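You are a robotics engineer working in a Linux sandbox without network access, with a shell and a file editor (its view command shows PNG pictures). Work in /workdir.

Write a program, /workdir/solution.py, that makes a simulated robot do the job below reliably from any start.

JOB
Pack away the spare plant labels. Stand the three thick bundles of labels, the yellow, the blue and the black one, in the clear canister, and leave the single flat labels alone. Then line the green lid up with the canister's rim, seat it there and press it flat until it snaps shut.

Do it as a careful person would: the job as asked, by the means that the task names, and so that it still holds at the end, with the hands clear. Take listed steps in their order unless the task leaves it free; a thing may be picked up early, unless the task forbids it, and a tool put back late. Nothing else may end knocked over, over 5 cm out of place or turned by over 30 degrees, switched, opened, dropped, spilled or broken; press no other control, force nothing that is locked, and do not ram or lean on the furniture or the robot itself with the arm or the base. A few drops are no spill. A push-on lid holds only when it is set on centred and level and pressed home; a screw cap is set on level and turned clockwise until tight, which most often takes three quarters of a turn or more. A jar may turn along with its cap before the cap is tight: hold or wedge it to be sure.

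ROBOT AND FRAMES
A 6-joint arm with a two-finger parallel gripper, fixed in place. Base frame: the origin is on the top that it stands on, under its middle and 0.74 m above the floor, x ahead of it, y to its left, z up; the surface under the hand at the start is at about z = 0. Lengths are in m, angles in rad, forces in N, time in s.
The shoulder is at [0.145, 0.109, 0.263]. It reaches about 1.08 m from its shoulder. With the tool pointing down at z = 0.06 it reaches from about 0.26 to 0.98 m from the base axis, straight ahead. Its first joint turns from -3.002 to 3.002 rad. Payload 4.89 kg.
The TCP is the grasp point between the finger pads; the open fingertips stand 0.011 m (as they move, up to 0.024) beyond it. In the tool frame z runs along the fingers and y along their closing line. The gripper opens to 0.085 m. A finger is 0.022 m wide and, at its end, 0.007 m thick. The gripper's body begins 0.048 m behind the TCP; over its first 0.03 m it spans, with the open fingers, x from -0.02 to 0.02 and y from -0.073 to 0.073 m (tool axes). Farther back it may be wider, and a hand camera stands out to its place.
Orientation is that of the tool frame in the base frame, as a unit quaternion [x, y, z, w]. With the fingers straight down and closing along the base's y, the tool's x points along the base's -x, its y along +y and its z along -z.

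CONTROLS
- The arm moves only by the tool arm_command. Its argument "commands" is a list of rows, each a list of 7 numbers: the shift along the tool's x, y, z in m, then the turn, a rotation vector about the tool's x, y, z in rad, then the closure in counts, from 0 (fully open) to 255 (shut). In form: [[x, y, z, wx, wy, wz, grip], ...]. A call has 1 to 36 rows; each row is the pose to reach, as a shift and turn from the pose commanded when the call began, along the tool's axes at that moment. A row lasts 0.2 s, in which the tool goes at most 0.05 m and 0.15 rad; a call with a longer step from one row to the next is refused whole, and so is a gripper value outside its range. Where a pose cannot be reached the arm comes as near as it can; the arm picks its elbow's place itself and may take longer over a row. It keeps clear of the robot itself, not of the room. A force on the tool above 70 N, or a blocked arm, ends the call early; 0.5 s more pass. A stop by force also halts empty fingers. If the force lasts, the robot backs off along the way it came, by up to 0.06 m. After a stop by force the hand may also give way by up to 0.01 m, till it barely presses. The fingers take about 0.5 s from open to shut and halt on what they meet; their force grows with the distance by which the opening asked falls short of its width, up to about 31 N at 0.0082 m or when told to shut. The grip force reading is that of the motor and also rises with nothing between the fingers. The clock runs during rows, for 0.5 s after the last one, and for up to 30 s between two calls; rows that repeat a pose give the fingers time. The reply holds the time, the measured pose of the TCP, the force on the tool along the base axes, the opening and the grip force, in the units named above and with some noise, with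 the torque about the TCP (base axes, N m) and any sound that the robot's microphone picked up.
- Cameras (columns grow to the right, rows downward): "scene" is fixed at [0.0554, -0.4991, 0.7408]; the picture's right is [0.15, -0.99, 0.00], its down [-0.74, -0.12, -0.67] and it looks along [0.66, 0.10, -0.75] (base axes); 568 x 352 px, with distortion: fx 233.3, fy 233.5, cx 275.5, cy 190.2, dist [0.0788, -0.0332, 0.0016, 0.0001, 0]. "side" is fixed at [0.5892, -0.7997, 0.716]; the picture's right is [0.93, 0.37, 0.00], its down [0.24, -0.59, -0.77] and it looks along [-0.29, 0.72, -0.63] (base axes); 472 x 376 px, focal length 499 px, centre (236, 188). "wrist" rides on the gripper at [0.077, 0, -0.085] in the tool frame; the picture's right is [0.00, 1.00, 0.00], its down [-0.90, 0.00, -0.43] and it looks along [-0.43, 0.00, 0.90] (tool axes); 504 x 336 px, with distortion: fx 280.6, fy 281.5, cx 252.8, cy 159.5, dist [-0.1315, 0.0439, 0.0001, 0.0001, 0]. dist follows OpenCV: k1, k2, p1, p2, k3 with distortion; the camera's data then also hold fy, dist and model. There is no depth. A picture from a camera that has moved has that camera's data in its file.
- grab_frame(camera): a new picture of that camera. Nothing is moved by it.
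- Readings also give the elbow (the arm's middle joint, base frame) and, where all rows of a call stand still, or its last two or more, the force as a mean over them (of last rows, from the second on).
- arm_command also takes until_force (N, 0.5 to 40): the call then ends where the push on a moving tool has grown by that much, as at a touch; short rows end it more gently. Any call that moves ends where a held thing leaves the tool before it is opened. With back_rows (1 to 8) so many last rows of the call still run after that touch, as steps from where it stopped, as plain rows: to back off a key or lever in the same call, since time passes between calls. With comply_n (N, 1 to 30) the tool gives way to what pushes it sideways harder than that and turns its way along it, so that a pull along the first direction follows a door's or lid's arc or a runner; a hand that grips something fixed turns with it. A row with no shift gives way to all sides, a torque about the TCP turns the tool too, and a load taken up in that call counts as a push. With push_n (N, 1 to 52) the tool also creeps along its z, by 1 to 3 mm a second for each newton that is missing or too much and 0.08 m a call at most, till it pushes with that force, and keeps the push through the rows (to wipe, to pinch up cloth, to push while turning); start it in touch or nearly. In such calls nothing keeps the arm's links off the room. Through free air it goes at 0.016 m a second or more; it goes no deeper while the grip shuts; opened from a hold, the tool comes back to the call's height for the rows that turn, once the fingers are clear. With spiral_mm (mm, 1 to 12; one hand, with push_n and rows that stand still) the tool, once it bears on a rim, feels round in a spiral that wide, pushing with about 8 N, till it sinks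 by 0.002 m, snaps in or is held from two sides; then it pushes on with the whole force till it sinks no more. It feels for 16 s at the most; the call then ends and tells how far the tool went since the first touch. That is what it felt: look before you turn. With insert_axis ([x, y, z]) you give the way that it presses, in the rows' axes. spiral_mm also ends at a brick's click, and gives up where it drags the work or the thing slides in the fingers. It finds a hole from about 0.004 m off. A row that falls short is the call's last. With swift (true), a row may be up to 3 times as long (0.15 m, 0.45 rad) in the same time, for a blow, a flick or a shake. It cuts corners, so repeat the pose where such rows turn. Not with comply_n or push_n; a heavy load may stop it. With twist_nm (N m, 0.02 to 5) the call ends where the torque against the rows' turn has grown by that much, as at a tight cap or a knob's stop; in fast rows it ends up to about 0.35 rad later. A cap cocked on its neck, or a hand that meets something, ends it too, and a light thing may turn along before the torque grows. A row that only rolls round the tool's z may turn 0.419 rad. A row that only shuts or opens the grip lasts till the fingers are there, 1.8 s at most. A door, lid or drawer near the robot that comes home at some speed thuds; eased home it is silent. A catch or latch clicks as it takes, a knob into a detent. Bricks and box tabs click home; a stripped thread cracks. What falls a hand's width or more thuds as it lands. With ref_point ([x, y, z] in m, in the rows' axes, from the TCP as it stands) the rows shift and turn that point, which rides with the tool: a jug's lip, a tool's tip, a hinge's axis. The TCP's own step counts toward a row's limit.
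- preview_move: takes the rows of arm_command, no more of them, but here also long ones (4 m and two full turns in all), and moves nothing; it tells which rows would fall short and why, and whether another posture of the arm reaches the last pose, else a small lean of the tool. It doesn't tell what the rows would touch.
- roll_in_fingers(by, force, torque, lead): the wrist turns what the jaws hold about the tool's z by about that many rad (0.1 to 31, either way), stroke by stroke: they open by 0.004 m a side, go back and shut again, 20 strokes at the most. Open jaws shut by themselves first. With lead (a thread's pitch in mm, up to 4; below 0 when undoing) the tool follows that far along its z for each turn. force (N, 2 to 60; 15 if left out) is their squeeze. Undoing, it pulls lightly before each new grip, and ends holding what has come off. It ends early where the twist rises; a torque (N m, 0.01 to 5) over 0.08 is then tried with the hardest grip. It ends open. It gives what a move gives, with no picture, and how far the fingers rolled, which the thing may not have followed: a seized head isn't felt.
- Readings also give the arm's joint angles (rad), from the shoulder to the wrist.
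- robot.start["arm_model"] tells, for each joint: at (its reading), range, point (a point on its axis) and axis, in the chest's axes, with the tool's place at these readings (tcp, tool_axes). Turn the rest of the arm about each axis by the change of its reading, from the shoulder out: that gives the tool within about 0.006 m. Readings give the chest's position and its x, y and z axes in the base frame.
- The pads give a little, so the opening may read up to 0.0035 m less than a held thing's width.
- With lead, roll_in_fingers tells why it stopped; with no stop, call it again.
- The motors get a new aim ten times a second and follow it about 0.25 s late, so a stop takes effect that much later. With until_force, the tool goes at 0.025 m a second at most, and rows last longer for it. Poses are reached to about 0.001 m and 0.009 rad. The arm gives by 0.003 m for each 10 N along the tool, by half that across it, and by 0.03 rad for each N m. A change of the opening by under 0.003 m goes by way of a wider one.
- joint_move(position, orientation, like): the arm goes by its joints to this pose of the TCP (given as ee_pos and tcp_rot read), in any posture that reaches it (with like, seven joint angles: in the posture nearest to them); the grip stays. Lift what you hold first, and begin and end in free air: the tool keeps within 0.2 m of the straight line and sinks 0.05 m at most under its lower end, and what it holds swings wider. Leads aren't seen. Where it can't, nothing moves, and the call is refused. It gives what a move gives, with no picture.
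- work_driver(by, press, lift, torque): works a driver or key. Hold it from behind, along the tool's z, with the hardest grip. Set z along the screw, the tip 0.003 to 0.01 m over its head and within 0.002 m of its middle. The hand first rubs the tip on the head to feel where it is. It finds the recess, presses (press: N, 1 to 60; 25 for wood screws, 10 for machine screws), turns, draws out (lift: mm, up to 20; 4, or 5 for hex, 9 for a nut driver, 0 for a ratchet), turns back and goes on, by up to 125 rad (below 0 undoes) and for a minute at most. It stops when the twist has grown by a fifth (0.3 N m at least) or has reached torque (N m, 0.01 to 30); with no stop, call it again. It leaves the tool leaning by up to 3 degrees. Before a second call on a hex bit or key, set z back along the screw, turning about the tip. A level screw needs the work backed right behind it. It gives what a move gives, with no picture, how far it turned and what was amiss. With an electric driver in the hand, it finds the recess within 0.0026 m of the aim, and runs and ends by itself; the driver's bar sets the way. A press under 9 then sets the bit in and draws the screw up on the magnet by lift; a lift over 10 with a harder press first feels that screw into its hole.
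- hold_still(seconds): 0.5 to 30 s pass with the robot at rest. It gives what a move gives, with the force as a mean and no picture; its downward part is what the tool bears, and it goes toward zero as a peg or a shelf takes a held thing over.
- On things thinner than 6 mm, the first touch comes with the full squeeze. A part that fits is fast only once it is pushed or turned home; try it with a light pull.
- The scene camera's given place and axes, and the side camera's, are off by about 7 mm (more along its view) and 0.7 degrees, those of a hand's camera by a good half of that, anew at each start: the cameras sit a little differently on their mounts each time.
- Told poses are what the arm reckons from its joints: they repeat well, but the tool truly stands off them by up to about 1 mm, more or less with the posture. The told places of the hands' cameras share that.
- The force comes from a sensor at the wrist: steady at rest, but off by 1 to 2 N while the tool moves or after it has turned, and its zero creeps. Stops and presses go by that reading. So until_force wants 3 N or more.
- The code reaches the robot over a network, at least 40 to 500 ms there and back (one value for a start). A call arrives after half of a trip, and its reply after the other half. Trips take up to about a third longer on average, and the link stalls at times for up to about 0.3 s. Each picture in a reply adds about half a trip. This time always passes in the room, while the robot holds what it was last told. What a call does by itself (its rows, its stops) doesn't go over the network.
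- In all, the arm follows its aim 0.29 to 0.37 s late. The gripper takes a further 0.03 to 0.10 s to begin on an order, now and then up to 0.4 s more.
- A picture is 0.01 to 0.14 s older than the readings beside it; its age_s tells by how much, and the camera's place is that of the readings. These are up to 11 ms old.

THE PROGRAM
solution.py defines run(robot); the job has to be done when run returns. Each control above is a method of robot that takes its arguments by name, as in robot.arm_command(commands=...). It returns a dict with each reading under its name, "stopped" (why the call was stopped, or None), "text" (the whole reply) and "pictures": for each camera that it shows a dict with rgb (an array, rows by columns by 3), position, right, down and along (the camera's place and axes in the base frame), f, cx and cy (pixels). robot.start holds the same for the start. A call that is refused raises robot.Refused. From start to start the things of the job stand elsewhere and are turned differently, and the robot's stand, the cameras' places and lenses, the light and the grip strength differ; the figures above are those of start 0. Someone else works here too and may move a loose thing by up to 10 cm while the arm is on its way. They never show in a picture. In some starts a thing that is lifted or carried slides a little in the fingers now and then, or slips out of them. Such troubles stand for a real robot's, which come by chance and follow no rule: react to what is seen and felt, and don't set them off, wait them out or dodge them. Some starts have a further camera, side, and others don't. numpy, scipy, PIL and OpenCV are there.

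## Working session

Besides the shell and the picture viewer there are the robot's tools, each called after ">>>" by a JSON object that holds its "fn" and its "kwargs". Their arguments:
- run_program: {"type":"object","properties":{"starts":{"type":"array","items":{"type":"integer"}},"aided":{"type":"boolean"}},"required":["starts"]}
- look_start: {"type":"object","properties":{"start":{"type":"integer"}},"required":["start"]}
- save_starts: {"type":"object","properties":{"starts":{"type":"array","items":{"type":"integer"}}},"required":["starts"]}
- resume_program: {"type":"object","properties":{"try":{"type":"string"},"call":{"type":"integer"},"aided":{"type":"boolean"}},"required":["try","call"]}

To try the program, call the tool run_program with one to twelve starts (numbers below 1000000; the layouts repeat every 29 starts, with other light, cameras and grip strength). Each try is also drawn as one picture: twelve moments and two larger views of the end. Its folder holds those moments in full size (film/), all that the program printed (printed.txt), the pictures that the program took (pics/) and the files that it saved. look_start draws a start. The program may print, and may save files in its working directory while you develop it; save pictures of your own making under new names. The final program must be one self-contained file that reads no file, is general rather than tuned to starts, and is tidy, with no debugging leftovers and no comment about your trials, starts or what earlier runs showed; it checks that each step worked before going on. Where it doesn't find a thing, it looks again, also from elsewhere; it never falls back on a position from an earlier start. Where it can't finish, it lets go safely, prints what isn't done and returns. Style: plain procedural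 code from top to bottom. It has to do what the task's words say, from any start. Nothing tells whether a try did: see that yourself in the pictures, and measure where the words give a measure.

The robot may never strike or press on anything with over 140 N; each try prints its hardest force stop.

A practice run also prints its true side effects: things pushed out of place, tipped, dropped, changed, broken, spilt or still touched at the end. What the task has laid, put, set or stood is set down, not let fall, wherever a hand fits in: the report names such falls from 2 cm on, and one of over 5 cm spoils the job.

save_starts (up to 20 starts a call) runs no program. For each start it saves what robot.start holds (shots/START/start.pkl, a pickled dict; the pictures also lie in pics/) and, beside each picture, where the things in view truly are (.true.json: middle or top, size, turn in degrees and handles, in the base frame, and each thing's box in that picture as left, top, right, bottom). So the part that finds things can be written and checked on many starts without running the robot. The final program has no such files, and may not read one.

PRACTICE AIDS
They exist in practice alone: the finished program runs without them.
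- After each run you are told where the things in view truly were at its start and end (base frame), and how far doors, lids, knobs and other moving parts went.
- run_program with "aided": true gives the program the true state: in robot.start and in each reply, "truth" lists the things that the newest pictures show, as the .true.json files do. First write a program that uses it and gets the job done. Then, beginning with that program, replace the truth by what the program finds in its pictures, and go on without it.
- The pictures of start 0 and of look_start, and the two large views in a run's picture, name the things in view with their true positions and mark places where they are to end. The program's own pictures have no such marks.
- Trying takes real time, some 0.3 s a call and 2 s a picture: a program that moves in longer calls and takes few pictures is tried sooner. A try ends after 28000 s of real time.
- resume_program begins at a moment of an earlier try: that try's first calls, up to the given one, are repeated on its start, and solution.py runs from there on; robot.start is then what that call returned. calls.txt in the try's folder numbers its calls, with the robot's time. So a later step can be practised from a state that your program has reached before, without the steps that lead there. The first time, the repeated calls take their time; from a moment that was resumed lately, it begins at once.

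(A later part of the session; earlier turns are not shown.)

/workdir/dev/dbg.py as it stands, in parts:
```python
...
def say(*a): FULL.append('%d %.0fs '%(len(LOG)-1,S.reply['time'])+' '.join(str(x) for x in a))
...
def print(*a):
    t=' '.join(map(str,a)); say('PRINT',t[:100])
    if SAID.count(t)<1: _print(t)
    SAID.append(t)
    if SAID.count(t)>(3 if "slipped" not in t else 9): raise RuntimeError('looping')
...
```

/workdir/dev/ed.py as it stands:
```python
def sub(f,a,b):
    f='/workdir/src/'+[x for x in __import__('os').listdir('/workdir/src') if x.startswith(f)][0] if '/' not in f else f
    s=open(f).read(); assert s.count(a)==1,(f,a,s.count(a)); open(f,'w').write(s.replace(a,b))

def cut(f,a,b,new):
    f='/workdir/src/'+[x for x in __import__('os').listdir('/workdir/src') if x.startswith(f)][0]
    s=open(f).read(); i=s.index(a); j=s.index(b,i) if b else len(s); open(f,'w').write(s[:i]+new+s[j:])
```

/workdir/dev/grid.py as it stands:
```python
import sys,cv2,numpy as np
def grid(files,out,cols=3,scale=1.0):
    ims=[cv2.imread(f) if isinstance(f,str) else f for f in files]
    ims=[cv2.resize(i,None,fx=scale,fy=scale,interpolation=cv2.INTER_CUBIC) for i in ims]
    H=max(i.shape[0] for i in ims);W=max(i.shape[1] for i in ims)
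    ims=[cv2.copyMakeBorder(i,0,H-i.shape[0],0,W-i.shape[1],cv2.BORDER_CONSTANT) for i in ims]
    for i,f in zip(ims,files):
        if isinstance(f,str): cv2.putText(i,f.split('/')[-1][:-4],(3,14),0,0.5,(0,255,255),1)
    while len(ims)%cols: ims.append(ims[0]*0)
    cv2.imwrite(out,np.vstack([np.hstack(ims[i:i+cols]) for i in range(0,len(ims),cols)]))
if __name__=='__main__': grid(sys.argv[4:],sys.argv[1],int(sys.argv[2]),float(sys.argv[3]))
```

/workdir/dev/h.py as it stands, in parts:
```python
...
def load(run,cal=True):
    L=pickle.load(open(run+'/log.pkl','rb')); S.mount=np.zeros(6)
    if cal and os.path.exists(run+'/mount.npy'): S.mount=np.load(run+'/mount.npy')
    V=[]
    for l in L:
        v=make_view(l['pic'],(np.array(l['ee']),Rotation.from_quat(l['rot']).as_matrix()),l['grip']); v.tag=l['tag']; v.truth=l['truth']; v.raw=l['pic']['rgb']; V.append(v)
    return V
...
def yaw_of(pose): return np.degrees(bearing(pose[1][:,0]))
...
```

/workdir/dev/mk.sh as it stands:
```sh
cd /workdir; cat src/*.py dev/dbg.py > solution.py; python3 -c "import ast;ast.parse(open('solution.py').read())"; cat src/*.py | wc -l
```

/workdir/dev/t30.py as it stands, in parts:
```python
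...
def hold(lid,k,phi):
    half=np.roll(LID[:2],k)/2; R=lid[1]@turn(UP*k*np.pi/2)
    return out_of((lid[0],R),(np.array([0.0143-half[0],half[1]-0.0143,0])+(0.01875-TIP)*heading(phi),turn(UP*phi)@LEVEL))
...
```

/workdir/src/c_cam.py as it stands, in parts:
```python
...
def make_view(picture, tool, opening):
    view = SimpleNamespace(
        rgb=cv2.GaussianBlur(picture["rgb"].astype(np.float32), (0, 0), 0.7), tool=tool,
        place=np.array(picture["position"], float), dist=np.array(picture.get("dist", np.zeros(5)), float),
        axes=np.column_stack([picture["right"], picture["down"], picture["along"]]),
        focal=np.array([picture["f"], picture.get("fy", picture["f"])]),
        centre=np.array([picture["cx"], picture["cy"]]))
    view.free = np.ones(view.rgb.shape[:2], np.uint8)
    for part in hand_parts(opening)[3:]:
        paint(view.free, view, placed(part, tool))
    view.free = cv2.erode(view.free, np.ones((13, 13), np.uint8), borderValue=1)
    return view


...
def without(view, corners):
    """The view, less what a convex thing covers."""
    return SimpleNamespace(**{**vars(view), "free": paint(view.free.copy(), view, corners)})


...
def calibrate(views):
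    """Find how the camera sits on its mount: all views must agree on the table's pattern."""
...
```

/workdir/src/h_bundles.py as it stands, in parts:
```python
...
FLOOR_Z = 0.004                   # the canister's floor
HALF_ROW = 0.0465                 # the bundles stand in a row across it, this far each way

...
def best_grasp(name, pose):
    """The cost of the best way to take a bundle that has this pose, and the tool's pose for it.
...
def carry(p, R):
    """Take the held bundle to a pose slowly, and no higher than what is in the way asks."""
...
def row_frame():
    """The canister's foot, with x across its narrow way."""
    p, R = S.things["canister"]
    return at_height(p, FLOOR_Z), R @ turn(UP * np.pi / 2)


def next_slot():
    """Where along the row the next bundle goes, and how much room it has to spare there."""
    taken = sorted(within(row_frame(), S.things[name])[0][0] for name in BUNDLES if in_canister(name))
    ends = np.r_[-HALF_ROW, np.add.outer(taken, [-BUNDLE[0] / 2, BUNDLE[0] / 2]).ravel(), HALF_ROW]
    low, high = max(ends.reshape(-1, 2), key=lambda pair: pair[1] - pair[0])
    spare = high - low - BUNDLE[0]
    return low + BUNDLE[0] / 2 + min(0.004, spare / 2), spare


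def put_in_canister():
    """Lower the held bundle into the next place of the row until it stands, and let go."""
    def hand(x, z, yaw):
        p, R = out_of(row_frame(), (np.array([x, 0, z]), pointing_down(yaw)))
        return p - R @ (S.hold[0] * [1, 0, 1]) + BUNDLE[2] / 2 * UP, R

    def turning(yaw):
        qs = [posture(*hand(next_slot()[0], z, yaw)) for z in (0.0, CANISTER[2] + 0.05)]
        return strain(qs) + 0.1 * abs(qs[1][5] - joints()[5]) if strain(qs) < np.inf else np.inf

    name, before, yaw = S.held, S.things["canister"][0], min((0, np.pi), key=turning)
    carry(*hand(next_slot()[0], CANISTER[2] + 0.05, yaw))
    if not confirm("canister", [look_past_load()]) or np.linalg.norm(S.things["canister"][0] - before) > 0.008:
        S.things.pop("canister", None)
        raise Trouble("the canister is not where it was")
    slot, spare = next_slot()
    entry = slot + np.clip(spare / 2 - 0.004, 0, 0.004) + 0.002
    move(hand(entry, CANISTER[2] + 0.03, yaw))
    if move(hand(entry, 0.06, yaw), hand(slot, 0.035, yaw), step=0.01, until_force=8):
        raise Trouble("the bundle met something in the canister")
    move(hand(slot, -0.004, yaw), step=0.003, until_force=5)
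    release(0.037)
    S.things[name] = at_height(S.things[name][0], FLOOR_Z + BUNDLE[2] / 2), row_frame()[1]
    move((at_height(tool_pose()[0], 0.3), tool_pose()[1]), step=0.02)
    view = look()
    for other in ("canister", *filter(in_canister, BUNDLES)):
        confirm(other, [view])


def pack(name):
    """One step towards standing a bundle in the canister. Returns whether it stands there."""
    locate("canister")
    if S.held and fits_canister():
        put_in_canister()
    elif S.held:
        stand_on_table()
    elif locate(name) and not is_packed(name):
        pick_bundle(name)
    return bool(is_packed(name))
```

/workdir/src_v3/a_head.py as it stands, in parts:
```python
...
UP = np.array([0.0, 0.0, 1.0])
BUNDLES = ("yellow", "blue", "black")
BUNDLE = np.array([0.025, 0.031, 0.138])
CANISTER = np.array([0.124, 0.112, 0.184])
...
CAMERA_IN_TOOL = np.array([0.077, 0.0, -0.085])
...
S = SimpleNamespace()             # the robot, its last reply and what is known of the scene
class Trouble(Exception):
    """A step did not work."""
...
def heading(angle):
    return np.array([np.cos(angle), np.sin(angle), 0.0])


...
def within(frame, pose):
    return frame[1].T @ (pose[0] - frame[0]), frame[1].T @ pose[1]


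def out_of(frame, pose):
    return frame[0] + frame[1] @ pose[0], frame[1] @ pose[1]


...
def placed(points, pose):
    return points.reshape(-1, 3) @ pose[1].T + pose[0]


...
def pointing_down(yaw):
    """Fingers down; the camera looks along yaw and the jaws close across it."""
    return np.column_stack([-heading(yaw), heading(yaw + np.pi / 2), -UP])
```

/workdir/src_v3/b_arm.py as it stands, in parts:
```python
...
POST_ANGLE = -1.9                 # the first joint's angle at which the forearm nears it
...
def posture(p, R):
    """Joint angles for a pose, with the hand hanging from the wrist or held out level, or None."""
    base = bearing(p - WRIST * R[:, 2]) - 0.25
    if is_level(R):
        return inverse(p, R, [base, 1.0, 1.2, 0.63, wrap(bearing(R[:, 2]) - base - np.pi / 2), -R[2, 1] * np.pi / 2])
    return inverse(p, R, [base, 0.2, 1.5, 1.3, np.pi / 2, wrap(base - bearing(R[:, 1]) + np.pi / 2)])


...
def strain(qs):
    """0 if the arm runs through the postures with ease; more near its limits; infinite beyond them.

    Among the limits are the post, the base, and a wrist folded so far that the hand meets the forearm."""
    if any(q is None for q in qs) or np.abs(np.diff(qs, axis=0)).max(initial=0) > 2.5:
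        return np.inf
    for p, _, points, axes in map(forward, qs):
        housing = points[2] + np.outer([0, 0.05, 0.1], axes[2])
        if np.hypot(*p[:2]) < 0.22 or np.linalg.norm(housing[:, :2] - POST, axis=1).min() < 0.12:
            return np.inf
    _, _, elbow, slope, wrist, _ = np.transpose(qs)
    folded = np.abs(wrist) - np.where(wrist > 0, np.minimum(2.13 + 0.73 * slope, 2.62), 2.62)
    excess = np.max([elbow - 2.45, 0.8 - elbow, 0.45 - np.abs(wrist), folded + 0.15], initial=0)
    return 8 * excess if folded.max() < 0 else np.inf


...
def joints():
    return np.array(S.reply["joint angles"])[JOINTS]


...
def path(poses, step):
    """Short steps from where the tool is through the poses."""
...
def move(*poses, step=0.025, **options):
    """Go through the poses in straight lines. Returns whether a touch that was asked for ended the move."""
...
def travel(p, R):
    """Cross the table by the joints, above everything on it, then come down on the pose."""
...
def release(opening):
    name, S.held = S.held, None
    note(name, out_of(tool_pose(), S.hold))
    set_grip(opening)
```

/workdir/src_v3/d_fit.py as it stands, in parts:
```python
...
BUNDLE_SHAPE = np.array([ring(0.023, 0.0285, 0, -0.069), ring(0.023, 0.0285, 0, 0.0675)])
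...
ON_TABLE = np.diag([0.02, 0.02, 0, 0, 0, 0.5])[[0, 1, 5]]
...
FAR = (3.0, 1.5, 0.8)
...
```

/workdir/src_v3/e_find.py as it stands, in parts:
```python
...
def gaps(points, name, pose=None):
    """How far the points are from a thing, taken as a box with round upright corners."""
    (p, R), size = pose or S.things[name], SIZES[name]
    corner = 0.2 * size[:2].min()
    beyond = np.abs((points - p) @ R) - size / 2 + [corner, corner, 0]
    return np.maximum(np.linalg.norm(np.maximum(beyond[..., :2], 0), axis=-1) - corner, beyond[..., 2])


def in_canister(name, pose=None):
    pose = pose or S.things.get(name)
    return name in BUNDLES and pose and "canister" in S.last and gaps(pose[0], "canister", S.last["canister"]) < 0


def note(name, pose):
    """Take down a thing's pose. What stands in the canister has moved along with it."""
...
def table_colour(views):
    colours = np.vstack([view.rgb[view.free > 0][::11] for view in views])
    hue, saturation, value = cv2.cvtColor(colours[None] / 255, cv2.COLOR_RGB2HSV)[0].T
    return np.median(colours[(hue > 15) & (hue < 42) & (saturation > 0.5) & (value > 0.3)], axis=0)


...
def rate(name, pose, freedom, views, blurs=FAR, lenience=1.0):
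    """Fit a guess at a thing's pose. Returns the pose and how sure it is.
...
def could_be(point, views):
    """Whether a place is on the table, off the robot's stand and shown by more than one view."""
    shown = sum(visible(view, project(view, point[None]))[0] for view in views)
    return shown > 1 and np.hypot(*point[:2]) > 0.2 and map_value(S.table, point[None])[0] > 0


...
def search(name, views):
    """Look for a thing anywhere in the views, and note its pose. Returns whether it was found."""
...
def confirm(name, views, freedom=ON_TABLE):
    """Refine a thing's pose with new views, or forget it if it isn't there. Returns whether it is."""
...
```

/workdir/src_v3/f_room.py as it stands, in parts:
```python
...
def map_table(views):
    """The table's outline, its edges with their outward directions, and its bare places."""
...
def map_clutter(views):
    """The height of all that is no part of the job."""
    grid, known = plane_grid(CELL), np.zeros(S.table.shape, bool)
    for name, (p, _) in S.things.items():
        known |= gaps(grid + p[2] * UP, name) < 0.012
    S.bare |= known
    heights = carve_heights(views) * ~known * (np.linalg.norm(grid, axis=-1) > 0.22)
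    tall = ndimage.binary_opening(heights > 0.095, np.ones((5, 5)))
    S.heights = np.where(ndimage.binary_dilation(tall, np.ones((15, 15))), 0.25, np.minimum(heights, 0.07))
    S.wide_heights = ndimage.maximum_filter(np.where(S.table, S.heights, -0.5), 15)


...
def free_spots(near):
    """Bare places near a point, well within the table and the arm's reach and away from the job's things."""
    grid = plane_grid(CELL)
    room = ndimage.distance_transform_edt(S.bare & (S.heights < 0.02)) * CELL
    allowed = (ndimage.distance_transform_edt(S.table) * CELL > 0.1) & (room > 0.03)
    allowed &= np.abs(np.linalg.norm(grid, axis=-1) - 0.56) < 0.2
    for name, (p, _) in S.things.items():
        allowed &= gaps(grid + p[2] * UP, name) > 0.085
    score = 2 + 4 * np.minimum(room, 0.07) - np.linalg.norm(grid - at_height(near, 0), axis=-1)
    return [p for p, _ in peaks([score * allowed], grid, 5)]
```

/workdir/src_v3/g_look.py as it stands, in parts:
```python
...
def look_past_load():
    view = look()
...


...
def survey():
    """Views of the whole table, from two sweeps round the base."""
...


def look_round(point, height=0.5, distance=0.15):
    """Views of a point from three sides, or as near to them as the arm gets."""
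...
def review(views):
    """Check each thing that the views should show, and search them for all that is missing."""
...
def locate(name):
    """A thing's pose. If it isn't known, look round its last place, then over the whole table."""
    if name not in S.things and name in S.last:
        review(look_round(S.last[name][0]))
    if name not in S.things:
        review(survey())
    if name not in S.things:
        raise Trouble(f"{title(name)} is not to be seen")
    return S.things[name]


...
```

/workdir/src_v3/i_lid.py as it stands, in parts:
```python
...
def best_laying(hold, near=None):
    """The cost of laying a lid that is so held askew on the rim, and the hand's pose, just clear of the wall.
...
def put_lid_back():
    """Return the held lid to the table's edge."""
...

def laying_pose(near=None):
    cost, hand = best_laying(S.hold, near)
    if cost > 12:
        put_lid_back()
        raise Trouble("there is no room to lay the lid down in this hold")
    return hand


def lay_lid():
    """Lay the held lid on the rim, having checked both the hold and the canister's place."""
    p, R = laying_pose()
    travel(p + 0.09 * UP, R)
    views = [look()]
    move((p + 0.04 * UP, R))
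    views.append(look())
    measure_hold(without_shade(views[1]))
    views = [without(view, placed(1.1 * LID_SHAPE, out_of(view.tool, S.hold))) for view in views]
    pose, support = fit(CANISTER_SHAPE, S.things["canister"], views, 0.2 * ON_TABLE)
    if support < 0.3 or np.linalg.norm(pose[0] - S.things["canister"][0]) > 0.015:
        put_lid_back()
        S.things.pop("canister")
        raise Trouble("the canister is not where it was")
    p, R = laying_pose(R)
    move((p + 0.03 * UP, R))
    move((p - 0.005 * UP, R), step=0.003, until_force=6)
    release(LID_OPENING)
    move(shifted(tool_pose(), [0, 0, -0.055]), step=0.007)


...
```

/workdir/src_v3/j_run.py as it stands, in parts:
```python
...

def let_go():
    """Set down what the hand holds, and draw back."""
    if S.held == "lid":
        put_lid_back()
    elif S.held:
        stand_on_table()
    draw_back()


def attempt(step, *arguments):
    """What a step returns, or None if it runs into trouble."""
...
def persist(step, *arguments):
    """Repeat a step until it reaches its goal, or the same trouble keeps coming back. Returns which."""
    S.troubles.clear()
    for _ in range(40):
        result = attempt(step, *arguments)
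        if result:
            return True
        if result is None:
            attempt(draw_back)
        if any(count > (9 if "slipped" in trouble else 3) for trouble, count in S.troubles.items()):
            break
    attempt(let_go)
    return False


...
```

```bash
cd /workdir && python3 - <<'E'
exec(open('dev/ed.py').read())
sub('b_','''    _, _, elbow, slope, wrist, _ = np.transpose(qs)''','''    base, _, elbow, slope, wrist, _ = np.transpose(qs)''')
sub('b_','''    excess = np.max([elbow - 2.45, 0.8 - elbow, 0.45 - np.abs(wrist), folded + 0.15], initial=0)
    return 8 * excess if folded.max() < 0 else np.inf''','''    excess = [POST_ANGLE + 0.2 - base, elbow - 2.45, 0.8 - elbow, 0.45 - np.abs(wrist), folded + 0.15]
    return 8 * np.max(excess, initial=0) if folded.max() < 0 else np.inf''')
cut('i_','def laying_pose','    travel(p + 0.09','''def lay_lid():
    """Lay the held lid on the rim, having checked both the hold and the canister's place."""
    cost, hand = best_laying(S.hold)
    if cost > 12:
        put_lid_back()
        raise Trouble("there is no room to lay the lid down in this hold")
    p, R = hand
''')
sub('i_','''    p, R = laying_pose(R)
''','''    cost, hand = best_laying(S.hold, R)
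    if cost > 12:
        raise Trouble("the lid has shifted too far in the fingers to be laid from this side")
    p, R = hand
''')
import json,glob
T={int(l.split()[0]):l.split()[1] for l in open('runs/083_start1012/calls.txt') if l[0].isdigit()}
out=[]
for f in sorted(glob.glob('runs/083_start1012/pics/*_wrist.json'),key=lambda f:int(f.split('/')[-1].split('_')[0])):
    n=int(f.split('/')[-1].split('_')[0]); p=json.load(open(f))['position']
    out.append('%d:%.2f,%.2f,%.2f'%(n,*p))
print(' '.join(out[17:125]))
g=[(n,T[n]) for n,l in ((int(l.split()[0]),l) for l in open('runs/083_start1012/calls.txt') if l[0].isdigit()) if 'grab' in l]
print(len(g),len(out)); print(' '.join('%d=%d@%d'%(k+1,n,float(t)) for k,(n,t) in enumerate(g) if 16<k<125 and k%3==0))
E
```

```text
75:0.43,-0.37,0.38 84:0.60,-0.11,0.36 88:0.60,-0.11,0.28 95:0.39,-0.45,0.46 104:0.39,-0.45,0.38 112:0.33,-0.12,0.36 115:0.33,-0.12,0.27 126:0.51,-0.01,0.50 131:0.35,-0.10,0.50 135:0.43,-0.27,0.50 142:0.34,-0.12,0.36 145:0.34,-0.12,0.28 154:0.53,-0.09,0.50 158:0.33,-0.15,0.50 163:0.41,-0.34,0.50 169:0.48,-0.21,0.25 173:0.43,-0.22,0.18 187:0.64,-0.22,0.50 191:0.38,-0.23,0.50 195:0.50,-0.45,0.50 202:0.51,-0.23,0.36 205:0.51,-0.23,0.27 214:0.63,-0.22,0.50 218:0.38,-0.23,0.50 223:0.50,-0.45,0.50 229:0.43,-0.21,0.27 233:0.42,-0.19,0.19 248:0.58,-0.03,0.50 252:0.35,-0.10,0.50 256:0.51,-0.29,0.50 263:0.48,-0.07,0.36 266:0.48,-0.07,0.28 271:0.37,-0.46,0.46 279:0.37,-0.46,0.38 283:0.44,-0.45,0.50 287:0.21,-0.34,0.50 292:0.21,-0.59,0.50 298:0.40,-0.26,0.36 301:0.40,-0.26,0.28 307:0.39,-0.45,0.46 313:0.39,-0.45,0.46 316:0.43,-0.46,0.50 320:0.20,-0.34,0.50 325:0.19,-0.59,0.50 328:-0.02,-0.55,0.60 331:0.20,-0.51,0.60 334:0.39,-0.39,0.60 339:0.43,-0.46,0.50 344:0.20,-0.34,0.50 348:0.19,-0.59,0.50 354:0.47,-0.46,0.25 360:0.62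,-0.28,0.50 364:0.37,-0.27,0.50 368:0.46,-0.50,0.50 373:0.49,-0.24,0.25 376:0.49,-0.30,0.18 390:0.63,-0.26,0.50 394:0.37,-0.25,0.50 398:0.48,-0.48,0.50 404:0.50,-0.36,0.25 407:0.50,-0.30,0.18 416:0.62,-0.19,0.50 420:0.37,-0.20,0.50 424:0.49,-0.42,0.50 430:0.49,-0.37,0.25 434:0.50,-0.32,0.18 444:0.48,-0.27,0.50 448:0.26,-0.25,0.50 453:0.29,-0.47,0.50 459:0.28,-0.27,0.36 462:0.28,-0.27,0.27 467:0.23,-0.48,0.46 474:0.23,-0.48,0.46 478:0.42,-0.46,0.50 482:0.19,-0.34,0.50 486:0.18,-0.59,0.50 489:-0.02,-0.55,0.60 492:0.20,-0.51,0.60 495:0.39,-0.39,0.60 498:0.51,-0.20,0.60 501:0.55,0.02,0.60 505:0.50,0.23,0.60 508:0.36,0.41,0.60 512:0.01,0.55,0.60 515:0.26,0.48,0.60 518:0.45,0.31,0.60 521:0.54,0.07,0.60 524:0.52,-0.19,0.60 527:0.37,-0.40,0.60 530:0.15,-0.53,0.60 533:0.37,-0.45,0.46 540:0.37,-0.45,0.46 543:0.41,-0.47,0.50 547:0.19,-0.34,0.50 551:0.17,-0.59,0.50 554:-0.02,-0.55,0.60 557:0.20,-0.51,0.60 560:0.39,-0.39,0.60 563:0.51,-0.20,0.60 566:0.55,0.02,0.60 569:0.50,0.23,0.60 572:0.36,0.41,0.60 577:0.01,0.55,0.60 583:0.41,-0.47,0.50 587:0.19,-0.34,0.50 591:0.17,-0.59,0.50 596:0.13,0.62,0.50 600:0.17,0.37,0.50
326 327
19=71@117 22=91@164 25=107@191 28=120@211 31=135@238 34=156@286 37=170@309 40=185@333 43=198@355 46=219@407 49=233@435 52=248@465 55=261@488 58=275@515 61=286@531 64=297@551 67=311@577 70=324@598 73=344@650 76=358@675 79=373@703 82=386@725 85=404@766 88=418@791 91=432@819 94=442@834 97=451@845 100=461@859 103=470@870 106=479@882 109=491@907 112=502@924 115=511@933 118=520@944 121=534@968 124=547@992
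```

```bash
cd /workdir && python3 - <<'E'
import cv2,numpy as np
ims=[]
for n in (104,271,279,283,307,313,316,467,474):
    im=cv2.imread('runs/083_start1012/pics/%03d_wrist.png'%n)[0:300,60:450].copy(); cv2.putText(im,str(n),(5,22),0,0.8,(255,255,255),2); ims.append(im)
cv2.imwrite('out/a.png',np.vstack([np.hstack(ims[i:i+3]) for i in (0,3,6)]))
E
sed -n '264,282p' runs/083_start1012/calls.txt | tr '\n' ';'
```

```text
264 497.1 s arm_command;265 498.1 s arm_command;266 498.4 s grab_frame;267 499.9 s arm_command;268 506.5 s arm_command;269 509.0 s arm_command;270 511.1 s arm_command;271 512.2 s arm_command;272 512.5 s grab_frame;273 513.9 s joint_move;274 515.0 s arm_command;275 515.3 s grab_frame;276 517.8 s joint_move;277 520.1 s joint_move;278 521.2 s arm_command;279 521.5 s grab_frame;280 523.9 s joint_move;281 526.1 s joint_move;282 527.2 s arm_command;
```

View /workdir/out/a.png

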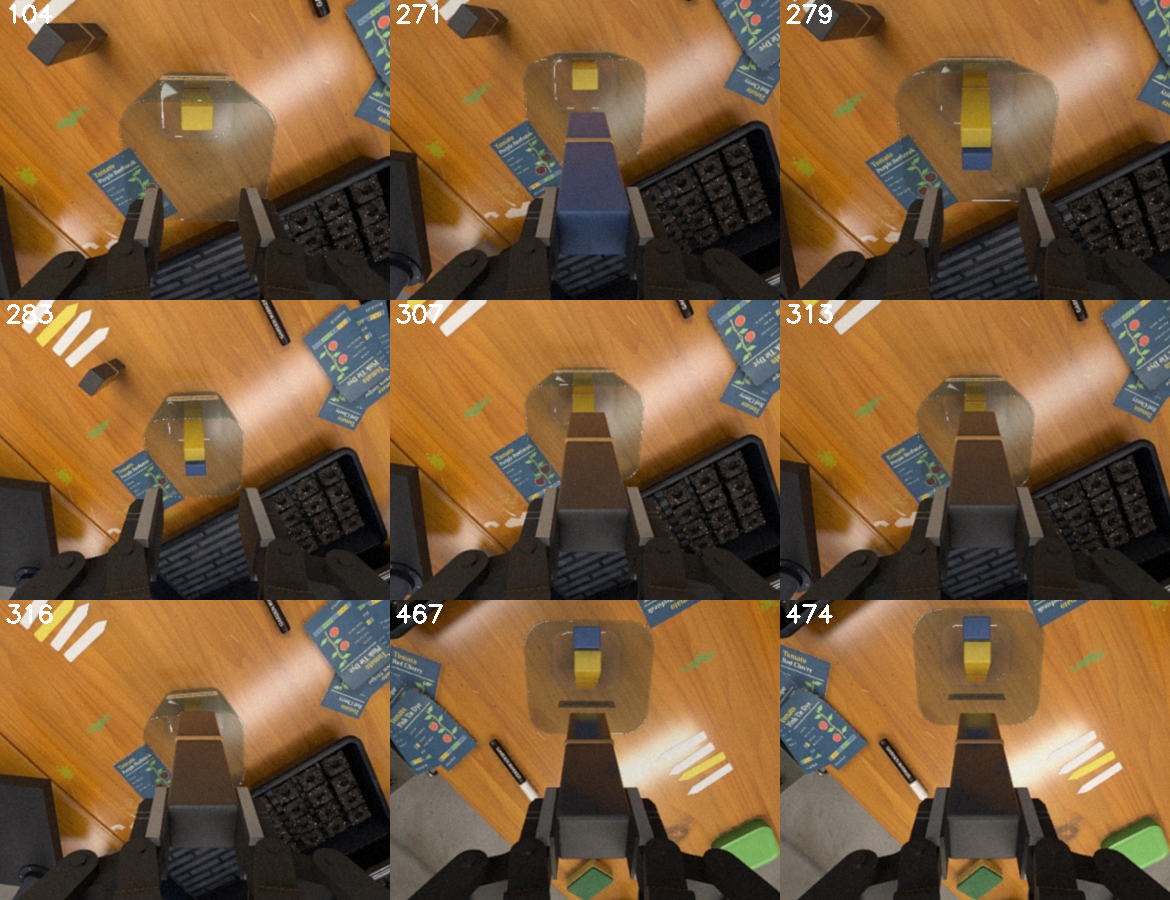

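```bash
cd /workdir && sed -n '226,246p' runs/083_start1012/calls.txt | tr '\n' ';'; cat > solution.py <<'E'
import numpy as np
def run(robot):
    s=robot.start
    print(s['time'],s['ee_pos'],s['tcp_rot'],s['grip_width'],s['wrist_force'])
    for cam in ('scene','wrist'):
        for t in robot.grab_frame(camera=cam)['truth']:
            if 'bundle' in t['name'] or 'label can' in t['name']: print(cam,t['name'][:12],t['centre'],t['yaw'],t['tilt'])
E
```

```text
226 421.4 s arm_command;227 422.5 s arm_command;228 422.8 s grab_frame;229 424.8 s arm_command;230 426.7 s arm_command;231 434.3 s arm_command;232 435.4 s arm_command;233 435.7 s grab_frame;234 437.2 s arm_command;235 445.4 s arm_command;236 448.4 s arm_command;237 450.3 s arm_command;238 453.0 s arm_command;239 454.1 s arm_command;240 454.4 s grab_frame;241 456.5 s arm_command;242 457.8 s joint_move;243 458.9 s arm_command;244 459.1 s grab_frame;245 461.6 s joint_move;246 463.9 s joint_move;
```

>>> {"fn": "resume_program", "kwargs": {"try": "083_start1012", "call": 233, "aided": true}}

```text
start 1012: the program ran to its end; ended at 437 s after 2 calls; force stops 0; side effects: label bundle is still touched; picture: runs/085_start1012/film.png
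truly, at the start (base frame, m): bundle of plant labels middle [0.653, -0.159, 0.069], turned -45.0 degrees; label canister middle [0.289, -0.469, 0.092], turned 99.0 degrees; bundle of plant labels middle [0.359, -0.322, 0.069], turned 54.0 degrees; bundle of plant labels middle [0.409, -0.119, 0.069], turned -179.0 degrees; plant mister trigger middle [0.894, -0.278, 0.18], turned to -0.0 degrees (shut 0.0, open 20.0); wooden dibber middle [0.56, -0.373, 0.007], turned -141.0 degrees; sponge middle [0.739, -0.371, 0.016]; plant label middle [0.433, -0.22, 0.001], turned 133.0 degrees; plant label middle [0.454, -0.194, 0.001], turned 138.0 degrees; plant mister middle [0.866, -0.265, 0.112], turned 155.0 degrees; plant label middle [0.413, -0.246, 0.001], turned 140.0 degrees; plant label middle [0.392, -0.272, 0.001], turned 133.0 degrees
truly, at the end (base frame, m): bundle of plant labels middle [0.317, -0.464, 0.073], turned -170.0 degrees; label canister middle [0.289, -0.469, 0.092], turned 100.0 degrees; bundle of plant labels middle [0.359, -0.322, 0.069], turned 54.0 degrees; bundle of plant labels middle [0.295, -0.469, 0.305], turned -171.0 degrees; seed packet middle [0.129, -0.395, 0.001], turned -49.0 degrees; soil block middle [0.115, -0.618, 0.026], turned 131.0 degrees; garden marker middle [0.487, -0.567, 0.009], turned 131.0 degrees; soil block middle [0.154, -0.663, 0.026], turned 130.0 degrees; soil block middle [0.189, -0.703, 0.026], turned 132.0 degrees; plant label middle [0.392, -0.272, 0.001], turned 133.0 degrees; marker cap middle [0.528, -0.532, 0.01], turned 131.0 degrees; soil block middle [0.078, -0.649, 0.026], turned 131.0 degrees; soil block middle [0.225, -0.744, 0.026], turned 131.0 degrees
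truly, parts that move: plant mister trigger turns from 0 (shut) to 20 (open) degrees: -0 at the start, -0 to -0 on the way, -0 at the end
435.7 [0.2941, -0.4691, 0.3736] [0.997, 0.078, 0.0, 0.0] 0.03 [0.4, -15.9, 3.0]
scene bundle of pl [0.317, -0.464, 0.073] -170.0 0
scene label canist [0.289, -0.469, 0.092] 100.0 0
scene bundle of pl [0.359, -0.322, 0.069] 54.0 0
scene bundle of pl [0.295, -0.469, 0.305] -171.0 0
wrist bundle of pl [0.317, -0.464, 0.073] -170.0 0
wrist label canist [0.289, -0.469, 0.092] 100.0 0
wrist bundle of pl [0.359, -0.322, 0.069] 54.0 0
wrist bundle of pl [0.295, -0.469, 0.305] -171.0 0
```

```bash
cd /workdir && cat > solution.py <<'E'
import numpy as np
def run(robot):
    s=robot.start
    print(s['time'],s['ee_pos'],s['tcp_rot'],s['grip_width'],s['wrist_force'],s['stopped'])
    for t in robot.grab_frame(camera='scene')['truth']:
        if 'bundle' in t['name'] or 'label can' in t['name']: print(t['name'][:12],t['centre'],t['yaw'],t['tilt'])
E
```

```text
(no output)
```

>>> {"fn": "resume_program", "kwargs": {"try": "083_start1012", "call": 236, "aided": true}}

```text
start 1012: the program ran to its end; ended at 449 s after 1 calls; force stops 0; side effects: label bundle is still touched; picture: runs/086_start1012/film.png
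truly, at the start (base frame, m): bundle of plant labels middle [0.653, -0.159, 0.069], turned -45.0 degrees; label canister middle [0.289, -0.469, 0.092], turned 99.0 degrees; bundle of plant labels middle [0.359, -0.322, 0.069], turned 54.0 degrees; bundle of plant labels middle [0.409, -0.119, 0.069], turned -179.0 degrees; plant mister trigger middle [0.894, -0.278, 0.18], turned to -0.0 degrees (shut 0.0, open 20.0); wooden dibber middle [0.56, -0.373, 0.007], turned -141.0 degrees; sponge middle [0.739, -0.371, 0.016]; plant label middle [0.433, -0.22, 0.001], turned 133.0 degrees; plant label middle [0.454, -0.194, 0.001], turned 138.0 degrees; plant mister middle [0.866, -0.265, 0.112], turned 155.0 degrees; plant label middle [0.413, -0.246, 0.001], turned 140.0 degrees; plant label middle [0.392, -0.272, 0.001], turned 133.0 degrees
truly, at the end (base frame, m): bundle of plant labels middle [0.319, -0.464, 0.073], turned -170.0 degrees; label canister middle [0.289, -0.469, 0.092], turned 100.0 degrees; bundle of plant labels middle [0.359, -0.322, 0.069], turned 54.0 degrees; bundle of plant labels middle [0.295, -0.469, 0.079], turned -170.0 degrees; seed packet middle [0.129, -0.395, 0.001], turned -49.0 degrees; garden marker middle [0.487, -0.567, 0.009], turned 131.0 degrees; soil block middle [0.115, -0.618, 0.026], turned 131.0 degrees; plant label middle [0.392, -0.272, 0.001], turned 133.0 degrees; soil block middle [0.154, -0.663, 0.026], turned 130.0 degrees; marker cap middle [0.528, -0.532, 0.01], turned 131.0 degrees; soil block middle [0.189, -0.703, 0.026], turned 132.0 degrees; plant label middle [0.413, -0.246, 0.001], turned 140.0 degrees; soil block middle [0.078, -0.649, 0.026], turned 131.0 degrees; soil block middle [0.225, -0.744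, 0.026], turned 131.0 degrees; soil block middle [0.117, -0.694, 0.026], turned 132.0 degrees; seed packet middle [0.441, -0.715, 0.02], turned 140.0 degrees
truly, parts that move: plant mister trigger turns from 0 (shut) to 20 (open) degrees: -0 at the start, -0 to -0 on the way, -0 at the end
448.3 [0.294, -0.4695, 0.1492] [0.997, 0.084, 0.0, 0.0] 0.03 [-1.0, -0.1, 0.4] stopped in row 10: the force on the tool changed by as much as was asked; the commanded pose now lies on the row's line, as far along as the tool got
bundle of pl [0.319, -0.464, 0.073] -170.0 0
label canist [0.289, -0.469, 0.092] 100.0 0
bundle of pl [0.359, -0.322, 0.069] 54.0 0
bundle of pl [0.295, -0.469, 0.079] -170.0 0
```

>>> {"fn": "resume_program", "kwargs": {"try": "083_start1012", "call": 240, "aided": true}}

```text
start 1012: the program ran to its end; ended at 455 s after 1 calls; force stops 0; side effects: none; picture: runs/087_start1012/film.png
truly, at the start (base frame, m): bundle of plant labels middle [0.653, -0.159, 0.069], turned -45.0 degrees; label canister middle [0.289, -0.469, 0.092], turned 99.0 degrees; bundle of plant labels middle [0.359, -0.322, 0.069], turned 54.0 degrees; bundle of plant labels middle [0.409, -0.119, 0.069], turned -179.0 degrees; plant mister trigger middle [0.894, -0.278, 0.18], turned to -0.0 degrees (shut 0.0, open 20.0); wooden dibber middle [0.56, -0.373, 0.007], turned -141.0 degrees; sponge middle [0.739, -0.371, 0.016]; plant label middle [0.433, -0.22, 0.001], turned 133.0 degrees; plant label middle [0.454, -0.194, 0.001], turned 138.0 degrees; plant mister middle [0.866, -0.265, 0.112], turned 155.0 degrees; plant label middle [0.413, -0.246, 0.001], turned 140.0 degrees; plant label middle [0.392, -0.272, 0.001], turned 133.0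 degrees
truly, at the end (base frame, m): bundle of plant labels middle [0.296, -0.468, 0.073], turned -170.0 degrees; label canister middle [0.288, -0.469, 0.092], turned 100.0 degrees; bundle of plant labels middle [0.359, -0.322, 0.069], turned 54.0 degrees; bundle of plant labels middle [0.27, -0.473, 0.073], turned -170.0 degrees; seed packet middle [0.129, -0.395, 0.001], turned -49.0 degrees; soil block middle [0.115, -0.618, 0.026], turned 131.0 degrees; garden marker middle [0.487, -0.567, 0.009], turned 131.0 degrees; soil block middle [0.154, -0.663, 0.026], turned 130.0 degrees; plant label middle [0.392, -0.272, 0.001], turned 133.0 degrees; soil block middle [0.189, -0.703, 0.026], turned 132.0 degrees; marker cap middle [0.528, -0.532, 0.01], turned 131.0 degrees; plant label middle [0.413, -0.246, 0.001], turned 140.0 degrees; soil block middle [0.078, -0.649, 0.026], turned 131.0 degrees; soil block middle [0.225, -0.744, 0.026], turned 131.0 degrees; soil block middle [0.117, -0.694, 0.026], turned 132.0 degrees; seed packet middle [0.441, -0.715, 0.02], turned 140.0 degrees
truly, parts that move: plant mister trigger turns from 0 (shut) to 20 (open) degrees: -0 at the start, -0 to -0 on the way, -0 at the end
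454.4 [0.294, -0.4687, 0.2997] [0.996, 0.084, 0.001, 0.0] 0.0372 [-0.1, -0.3, -0.4] None
bundle of pl [0.296, -0.468, 0.073] -170.0 19
label canist [0.288, -0.469, 0.092] 100.0 0
bundle of pl [0.359, -0.322, 0.069] 54.0 0
bundle of pl [0.27, -0.473, 0.073] -170.0 19
```

```bash
cd /workdir && sh dev/mk.sh; cat > dev/t43.py <<'E'
exec(open('/workdir/dev/h.py').read())
import json
from PIL import Image
def pics(run):
    V=[]
    for f in sorted(glob.glob(run+'/pics/*_wrist.json'),key=lambda f:int(f.split('/')[-1].split('_')[0])):
        d=json.load(open(f)); d['rgb']=np.array(Image.open(f[:-4]+'png').convert('RGB')); V.append(d)
    return V
def view(d,opening):
    A=np.column_stack([d['right'],d['down'],d['along']]); M=np.array([[0,-.904,-.428],[1,0,0],[0,-.428,.904]])
    R=A@M.T; return make_view(d,(np.array(d['position'])-R@CAMERA_IN_TOOL,R),opening)
P=pics('/workdir/runs/083_start1012'); S.things={}; S.held=None
V=[view(d,.085) for d in P[1:18]]
S.wood=table_colour(V[:14]); calibrate(V[:14]); calibrate(V); map_table(V); review(V); map_clutter(V); S.first_views,S.first=V,dict(S.things)
def tell(t): print(t,'can',np.round(1000*(S.things['canister'][0][:2]-[.289,-.469])),'yellow',np.round(1000*(S.things['yellow'][0][:2]-[.317,-.464])) if 'yellow' in S.things else None,'%.0f'%yaw_of(S.last['yellow']), np.round(1000*np.array(next_slot())))
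S.things['yellow']=S.last['yellow']=(np.array([.317,-.464,.073]),row_frame()[1]); tell('put')
v=view(P[21],.037); confirm('canister',[v]); confirm('yellow',[v]); tell('after')
if __name__=='__main__':
  for k in (24,29,34,39,44):
    W=[view(d,.0) for d in P[k:k+3]]; S.things.pop('blue',None); review(W); tell(k)
  v=view(P[49],.03); v=without(v,placed(1.15*BUNDLE_SHAPE,(np.array([.295,-.469,.305]),row_frame()[1]))); confirm('canister',[v]); tell('load'); print(confirm('yellow',[v])); tell('load')
E
python3 dev/t43.py
```

```text
1475
put can [-1. -1.] yellow [0. 0.] -170 [-0. 38.]
after can [-1. -0.] yellow [-1. -1.] -169 [-0. 38.]
24 can [-1. -0.] yellow [-1. -1.] -169 [-0. 38.]
29 can [-1. -0.] yellow [-1. -1.] -169 [-0. 38.]
34 can [-0. -1.] yellow [-0. -1.] -170 [ 0. 38.]
39 can [-0. -2.] yellow [-0. -1.] -169 [ 0. 38.]
44 can [-0. -2.] yellow [-0. -1.] -169 [ 0. 38.]
load can [-1. -1.] yellow [-1. -1.] -171 [ 0. 38.]
True
load can [-1. -1.] yellow [-1. -1.] -170 [ 1. 37.]
```

```bash
cd /workdir && cat > dev/t44.py <<'E'
__name__='x'
exec(open('/workdir/dev/t43.py').read())
S.things.pop('blue',None); W=[view(d,.046) for d in P[44:47]]; review(W)
def sh(t,p): print(t,np.round(p[0],4),'yaw %.1f'%yaw_of(p),'z axis',np.round(p[1][:,2],3))
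before=S.things['blue']; sh('found',before); cost,grasp=best_grasp('blue',before); print(cost,np.round(1000*within(grasp,before)[0],1))
for k in (47,48):
    v=view(P[k],.046); print(confirm('blue',[v])); sh(k,S.things['blue']); print(' tool',np.round(v.tool[0],4), np.round(1000*within(v.tool,S.things['blue'])[0],1))
E
python3 dev/t44.py; cat > solution.py <<'E'
import numpy as np
def run(robot):
    s=robot.start
    print(s['time'],s['ee_pos'],s['tcp_rot'],s['grip_width'],s['wrist_force'],s['stopped'])
    for t in robot.grab_frame(camera='wrist')['truth']:
        if 'bundle' in t['name']: print(t['name'][:12],t['centre'],t['yaw'],t['tilt'])
    for k in range(3):
        r=robot.arm_command(commands=[[0,0,-0.01,0,0,0,255]]*4); print(r['ee_pos'],r['wrist_force'],r['grip_width'])
E
```

```text
put can [-1. -1.] yellow [0. 0.] -170 [-0. 38.]
after can [-1. -0.] yellow [-1. -1.] -169 [-0. 38.]
found [ 0.483  -0.1422  0.069 ] yaw 90.3 z axis [0. 0. 1.]
0.09362479863519023 [ 0.   0.  66.2]
True
47 [ 0.4828 -0.1423  0.069 ] yaw 90.5 z axis [0. 0. 1.]
 tool [ 0.4836 -0.1432  0.2752] [  1.1  -1.5 206.2]
True
48 [ 0.483  -0.1424  0.069 ] yaw 90.3 z axis [0. 0. 1.]
 tool [ 0.4831 -0.1431  0.1902] [  0.9  -0.6 121.2]
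```

>>> {"fn": "resume_program", "kwargs": {"try": "083_start1012", "call": 230, "aided": true}}

```text
start 1012: the program ran to its end; ended at 432 s after 4 calls; force stops 0; side effects: label bundle is still touched; picture: runs/088_start1012/film.png
truly, at the start (base frame, m): bundle of plant labels middle [0.653, -0.159, 0.069], turned -45.0 degrees; label canister middle [0.289, -0.469, 0.092], turned 99.0 degrees; bundle of plant labels middle [0.359, -0.322, 0.069], turned 54.0 degrees; bundle of plant labels middle [0.409, -0.119, 0.069], turned -179.0 degrees; plant mister trigger middle [0.894, -0.278, 0.18], turned to -0.0 degrees (shut 0.0, open 20.0); wooden dibber middle [0.56, -0.373, 0.007], turned -141.0 degrees; sponge middle [0.739, -0.371, 0.016]; plant label middle [0.433, -0.22, 0.001], turned 133.0 degrees; plant label middle [0.454, -0.194, 0.001], turned 138.0 degrees; plant mister middle [0.866, -0.265, 0.112], turned 155.0 degrees; plant label middle [0.413, -0.246, 0.001], turned 140.0 degrees; plant label middle [0.392, -0.272, 0.001], turned 133.0 degrees
truly, at the end (base frame, m): bundle of plant labels middle [0.317, -0.464, 0.073], turned -170.0 degrees; label canister middle [0.289, -0.469, 0.092], turned 100.0 degrees; bundle of plant labels middle [0.359, -0.322, 0.069], turned 54.0 degrees; bundle of plant labels middle [0.482, -0.142, 0.099], turned -90.0 degrees; plant label middle [0.447, -0.193, 0.001], turned 140.0 degrees; plant label middle [0.424, -0.22, 0.001], turned 135.0 degrees; plant label middle [0.413, -0.246, 0.001], turned 140.0 degrees; canister lid middle [0.594, -0.042, 0.014], turned 135.0 degrees; plant label middle [0.392, -0.272, 0.001], turned 133.0 degrees; wooden dibber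 middle [0.56, -0.373, 0.007], turned -141.0 degrees; sponge middle [0.739, -0.371, 0.016]; plant mister middle [0.866, -0.265, 0.112], turned 155.0 degrees; seed packet flap middle [0.175, -0.356, 0.0], turned to 0.0 degrees (shut 0.0, open 180.0); marker cap middle [0.528, -0.532, 0.01], turned 131.0 degrees; plant mister trigger middle [0.894, -0.278, 0.18], turned to -0.0 degrees (shut 0.0, open 20.0)
truly, parts that move: plant mister trigger turns from 0 (shut) to 20 (open) degrees: -0 at the start, -0 to -0 on the way, -0 at the end; seed packet flap turns from 0 (shut) to 180 (open) degrees: 0 at the start, 0 to 0 on the way, 0 at the end
426.7 [0.4824, -0.1428, 0.1351] [0.707, 0.708, -0.001, -0.001] 0.03 [0.2, -12.3, 2.2] None
bundle of pl [0.317, -0.464, 0.073] -170.0 0
bundle of pl [0.359, -0.322, 0.069] 54.0 0
bundle of pl [0.482, -0.142, 0.069] -90.0 0
[0.4825, -0.1428, 0.1451] [0.4, -12.1, 2.2] 0.03
[0.4825, -0.1425, 0.1554] [0.3, -12.3, 1.8] 0.03
[0.4825, -0.1424, 0.1651] [0.3, -12.1, 2.1] 0.03
```

```bash
cd /workdir && sh dev/mk.sh; cat > dev/t45.py <<'E'
__name__='x'
exec(open('/workdir/dev/t43.py').read())
base=dict(S.things); rng=np.random.default_rng(0); c=row_frame()
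for k,o in ((21,.037),(24,0),(29,0),(34,.046),(39,0),(44,.046)):
    W=[view(d,o) for d in P[k:k+(1 if k==21 else 3)]]; out=[]
    for dx in (-6,-3,0,3,6,9):
        pose=(np.array([.317,-.464,.073])+dx/1000*heading(0.174),base['yellow'][1])
        p,s=rate('yellow',pose,ON_TABLE,W,(5.0,*FAR),1.5); out.append('%+.0f(%.2f)'%(1000*(p[0]-[.317,-.464,.073])@heading(.174),s))
    S.things=dict(base); S.things.pop('yellow'); f=search('yellow',W) if k>21 else None
    print(k,' '.join(out),'search',f and np.round(1000*(S.things['yellow'][0]-[.317,-.464,.073])), 'could_be',could_be(pose[0],W)); S.things=dict(base); S.last=dict(base)
    for kk in (0,):
        S.things=dict(base); confirm('canister',W); print('    can',np.round(1000*(S.things['canister'][0][:2]-[.289,-.469]),1) if 'canister' in S.things else None, could_be(base['canister'][0],W)); S.things=dict(base); S.last=dict(base)
E
python3 dev/t45.py
```

```text
1475
put can [-1. -1.] yellow [0. 0.] -170 [-0. 38.]
after can [-1. -0.] yellow [-1. -1.] -169 [-0. 38.]
21 -1(0.87) -1(0.86) -1(0.87) -1(0.87) -1(0.87) -1(0.87) search None could_be False
    can [-1.5 -0.1] False
24 -0(0.85) -0(0.84) +6(0.71) +6(0.63) +6(0.67) +6(0.62) search False could_be False
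    can [-0.4 -1.4] False
29 -1(0.89) -1(0.89) -1(0.89) -1(0.89) -1(0.89) -1(0.89) search False could_be False
    can [-0.6 -0.7] False
34 -0(0.87) -0(0.87) -0(0.87) -0(0.87) -0(0.87) +22(0.40) search [-2. -2. -4.] could_be True
    can [-0.6 -1.4] True
39 -1(0.88) -1(0.87) -1(0.88) -1(0.88) -1(0.88) -1(0.88) search [-2. -2. -4.] could_be True
    can [-0.5 -1.6] True
44 +6(0.73) +6(0.79) +6(0.74) +6(0.69) +6(0.74) +6(0.75) search [ 6. -1. -4.] could_be True
    can [-0.4 -1.2] True
```

```bash
cd /workdir && cat > dev/t46.py <<'E'
exec(open('/workdir/dev/h.py').read())
rows=[]
for run in sorted(glob.glob('/workdir/runs/0[5-8]*_*')):
    if not os.path.exists(run+'/log.pkl'): continue
    try: L=pickle.load(open(run+'/log.pkl','rb'))
    except Exception: continue
    for l in L:
        if not isinstance(l,dict) or l.get('tag')!='put_in_canister' or not l['held']: continue
        tool=(np.array(l['ee']),Rotation.from_quat(l['rot']).as_matrix()); bel=out_of(tool,l['hold'])
        T=[t for t in l['truth'] or [] if 'bundle' in t['name'] and np.linalg.norm(t['centre']-bel[0])<0.06]
        if T: rows.append([*(1000*tool[1].T@(T[0]['centre']-bel[0])),T[0]['tilt']])
rows=np.array(rows); print(len(rows),np.round(np.percentile(rows,[0,5,50,95,100],axis=0),1)); print(np.round(rows[(np.abs(rows[:,0])>2.5)|(np.abs(rows[:,2])>3)|(rows[:,3]>1)]).astype(int).tolist())
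E
python3 dev/t46.py
```

```text
152 [[ -2.2  -1.9  -0.9   0. ]
 [ -1.   -0.9  -0.5   0. ]
 [  0.3   0.1   0.1   0. ]
 [  1.5   1.    8.2 179.4]
 [  2.5   2.1  24.4 180. ]]
[[1, 0, 18, 1], [2, -1, 21, 2], [1, 1, 4, 0], [1, -1, 4, 180], [1, 1, 24, 178], [0, 1, -1, 180], [0, 1, 18, 1], [1, 0, 7, 0], [1, 0, 4, 0], [1, 0, 4, 180], [-1, 0, 2, 180], [-1, 0, 0, 180], [0, 0, 10, 0], [1, 0, 5, 0], [-1, 1, 4, 180], [0, 2, 4, 0], [-1, 1, 4, 0], [0, 0, 4, 0], [-1, 1, 0, 179], [0, -1, 4, 0], [1, 0, 3, 0], [0, 1, 0, 180], [-1, 1, 8, 0], [0, 0, 9, 1], [-1, 0, 4, 0], [0, 0, 4, 0], [1, -2, 17, 1], [0, 0, 5, 0], [2, 1, 19, 0], [0, 0, 5, 0], [1, 0, 1, 180]]
```

```bash
cd /workdir && python3 - <<'E'
exec(open('dev/ed.py').read())
sub('h_','''HALF_ROW = 0.0465                 # the bundles stand in a row across it, this far each way''','''ROW_END = 0.031                   # the bundles stand in a row across it, the outer two this far from its middle''')
cut('h_','def next_slot','def put_in_canister','''def next_slot():
    """The place along the row that is farthest from the other bundles: first the two ends, last the middle."""
    taken = [within(row_frame(), S.things[name])[0][0] for name in BUNDLES if in_canister(name)]
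    return max(np.linspace(-ROW_END, ROW_END, 63), key=lambda x: min((abs(x - other) for other in taken), default=0))


''')
cut('h_','def put_in_canister','    release(0.037)','''def put_in_canister():
    """Lower the held bundle into the next place of the row until it stands, and let go."""
    def hand(z, yaw):
        p, R = out_of(row_frame(), (np.array([next_slot(), 0, z]), pointing_down(yaw)))
        return p - R @ (S.hold[0] * [1, 0, 1]) + BUNDLE[2] / 2 * UP, R

    def turning(yaw):
        qs = [posture(*hand(z, yaw)) for z in (0.0, CANISTER[2] + 0.05)]
        return strain(qs) + 0.1 * abs(qs[1][5] - joints()[5]) if strain(qs) < np.inf else np.inf

    name, before, yaw = S.held, S.things["canister"][0], min((0, np.pi), key=turning)
    carry(*hand(CANISTER[2] + 0.05, yaw))
    if not confirm("canister", [look_past_load()]) or np.linalg.norm(S.things["canister"][0] - before) > 0.008:
        S.things.pop("canister", None)
        raise Trouble("the canister is not where it was")
    move(hand(CANISTER[2] + 0.03, yaw))
    if move(hand(0.035, yaw), step=0.01, until_force=8):
        raise Trouble("the bundle met something in the canister")
    move(hand(-0.004, yaw), step=0.003, until_force=5)
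''')
sub('g_','''    """A thing's pose. If it isn't known, look round its last place, then over the whole table."""
    if name not in S.things and name in S.last:
        review(look_round(S.last[name][0]))
    if name not in S.things:
        review(survey())''','''    """A thing's pose. If it isn't known, look round its last place, then, empty-handed, over the whole table."""
    if name not in S.things and name in S.last:
        review(look_round(S.last[name][0], distance=0.08 if S.held else 0.15))
    if name not in S.things:
        put_down()
        review(survey())''')
sub('f_','''    for name, (p, _) in S.things.items():
        allowed &= gaps(grid + p[2] * UP, name) > 0.085
''','''    for name, pose in S.last.items():
        if name != S.held:
            allowed &= gaps(grid + pose[0][2] * UP, name, pose) > (0.085 if name in S.things else 0.15)
''')
sub('f_','''    """Bare places near a point, well within the table and the arm's reach and away from the job's things."""''','''    """Bare places near a point, well within the table and the arm's reach.

    They are away from the job's things, and farther still from where a missing one was last seen."""''')
sub('i_','''    if S.held:
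        locate("canister")
        lay_lid()''','''    if S.held:
        lay_lid()''')
sub('j_','''def let_go():
    """Set down what the hand holds, and draw back."""''','''def put_down():
    """Set down whatever the hand holds, and draw back."""''')
sub('j_','attempt(let_go)','attempt(put_down)')
E
grep -n "let_go\|HALF_ROW" src/*.py; for f in runs/0[3-8]*_*/trace.txt; do awk -v f=$f '/put_in_canister/{s=1;next} s==1&&/confirm canister/{s=2;next} s==2&&/TROUBLE/{print f": "$0} {s=0}' $f; done | head
cat > dev/x5.py <<'E'
_pick=pick_bundle; N=[]
def pick_bundle(name):
    _pick(name); N.append(name)
    if len(N) in (1,3):
        p,R=S.things['canister']; note('canister',(p+0.08*heading(len(N)*1.7+S.reply['time']),R)); say('FAKE shift')
_review=review; M=[]
def review(views):
    if S.held and len(N)==3 and not M: M.append(1); say('FAKE miss'); return
    _review(views)
E
cat src/*.py dev/dbg.py dev/x5.py > solution.py
```

```text
(no output)
```

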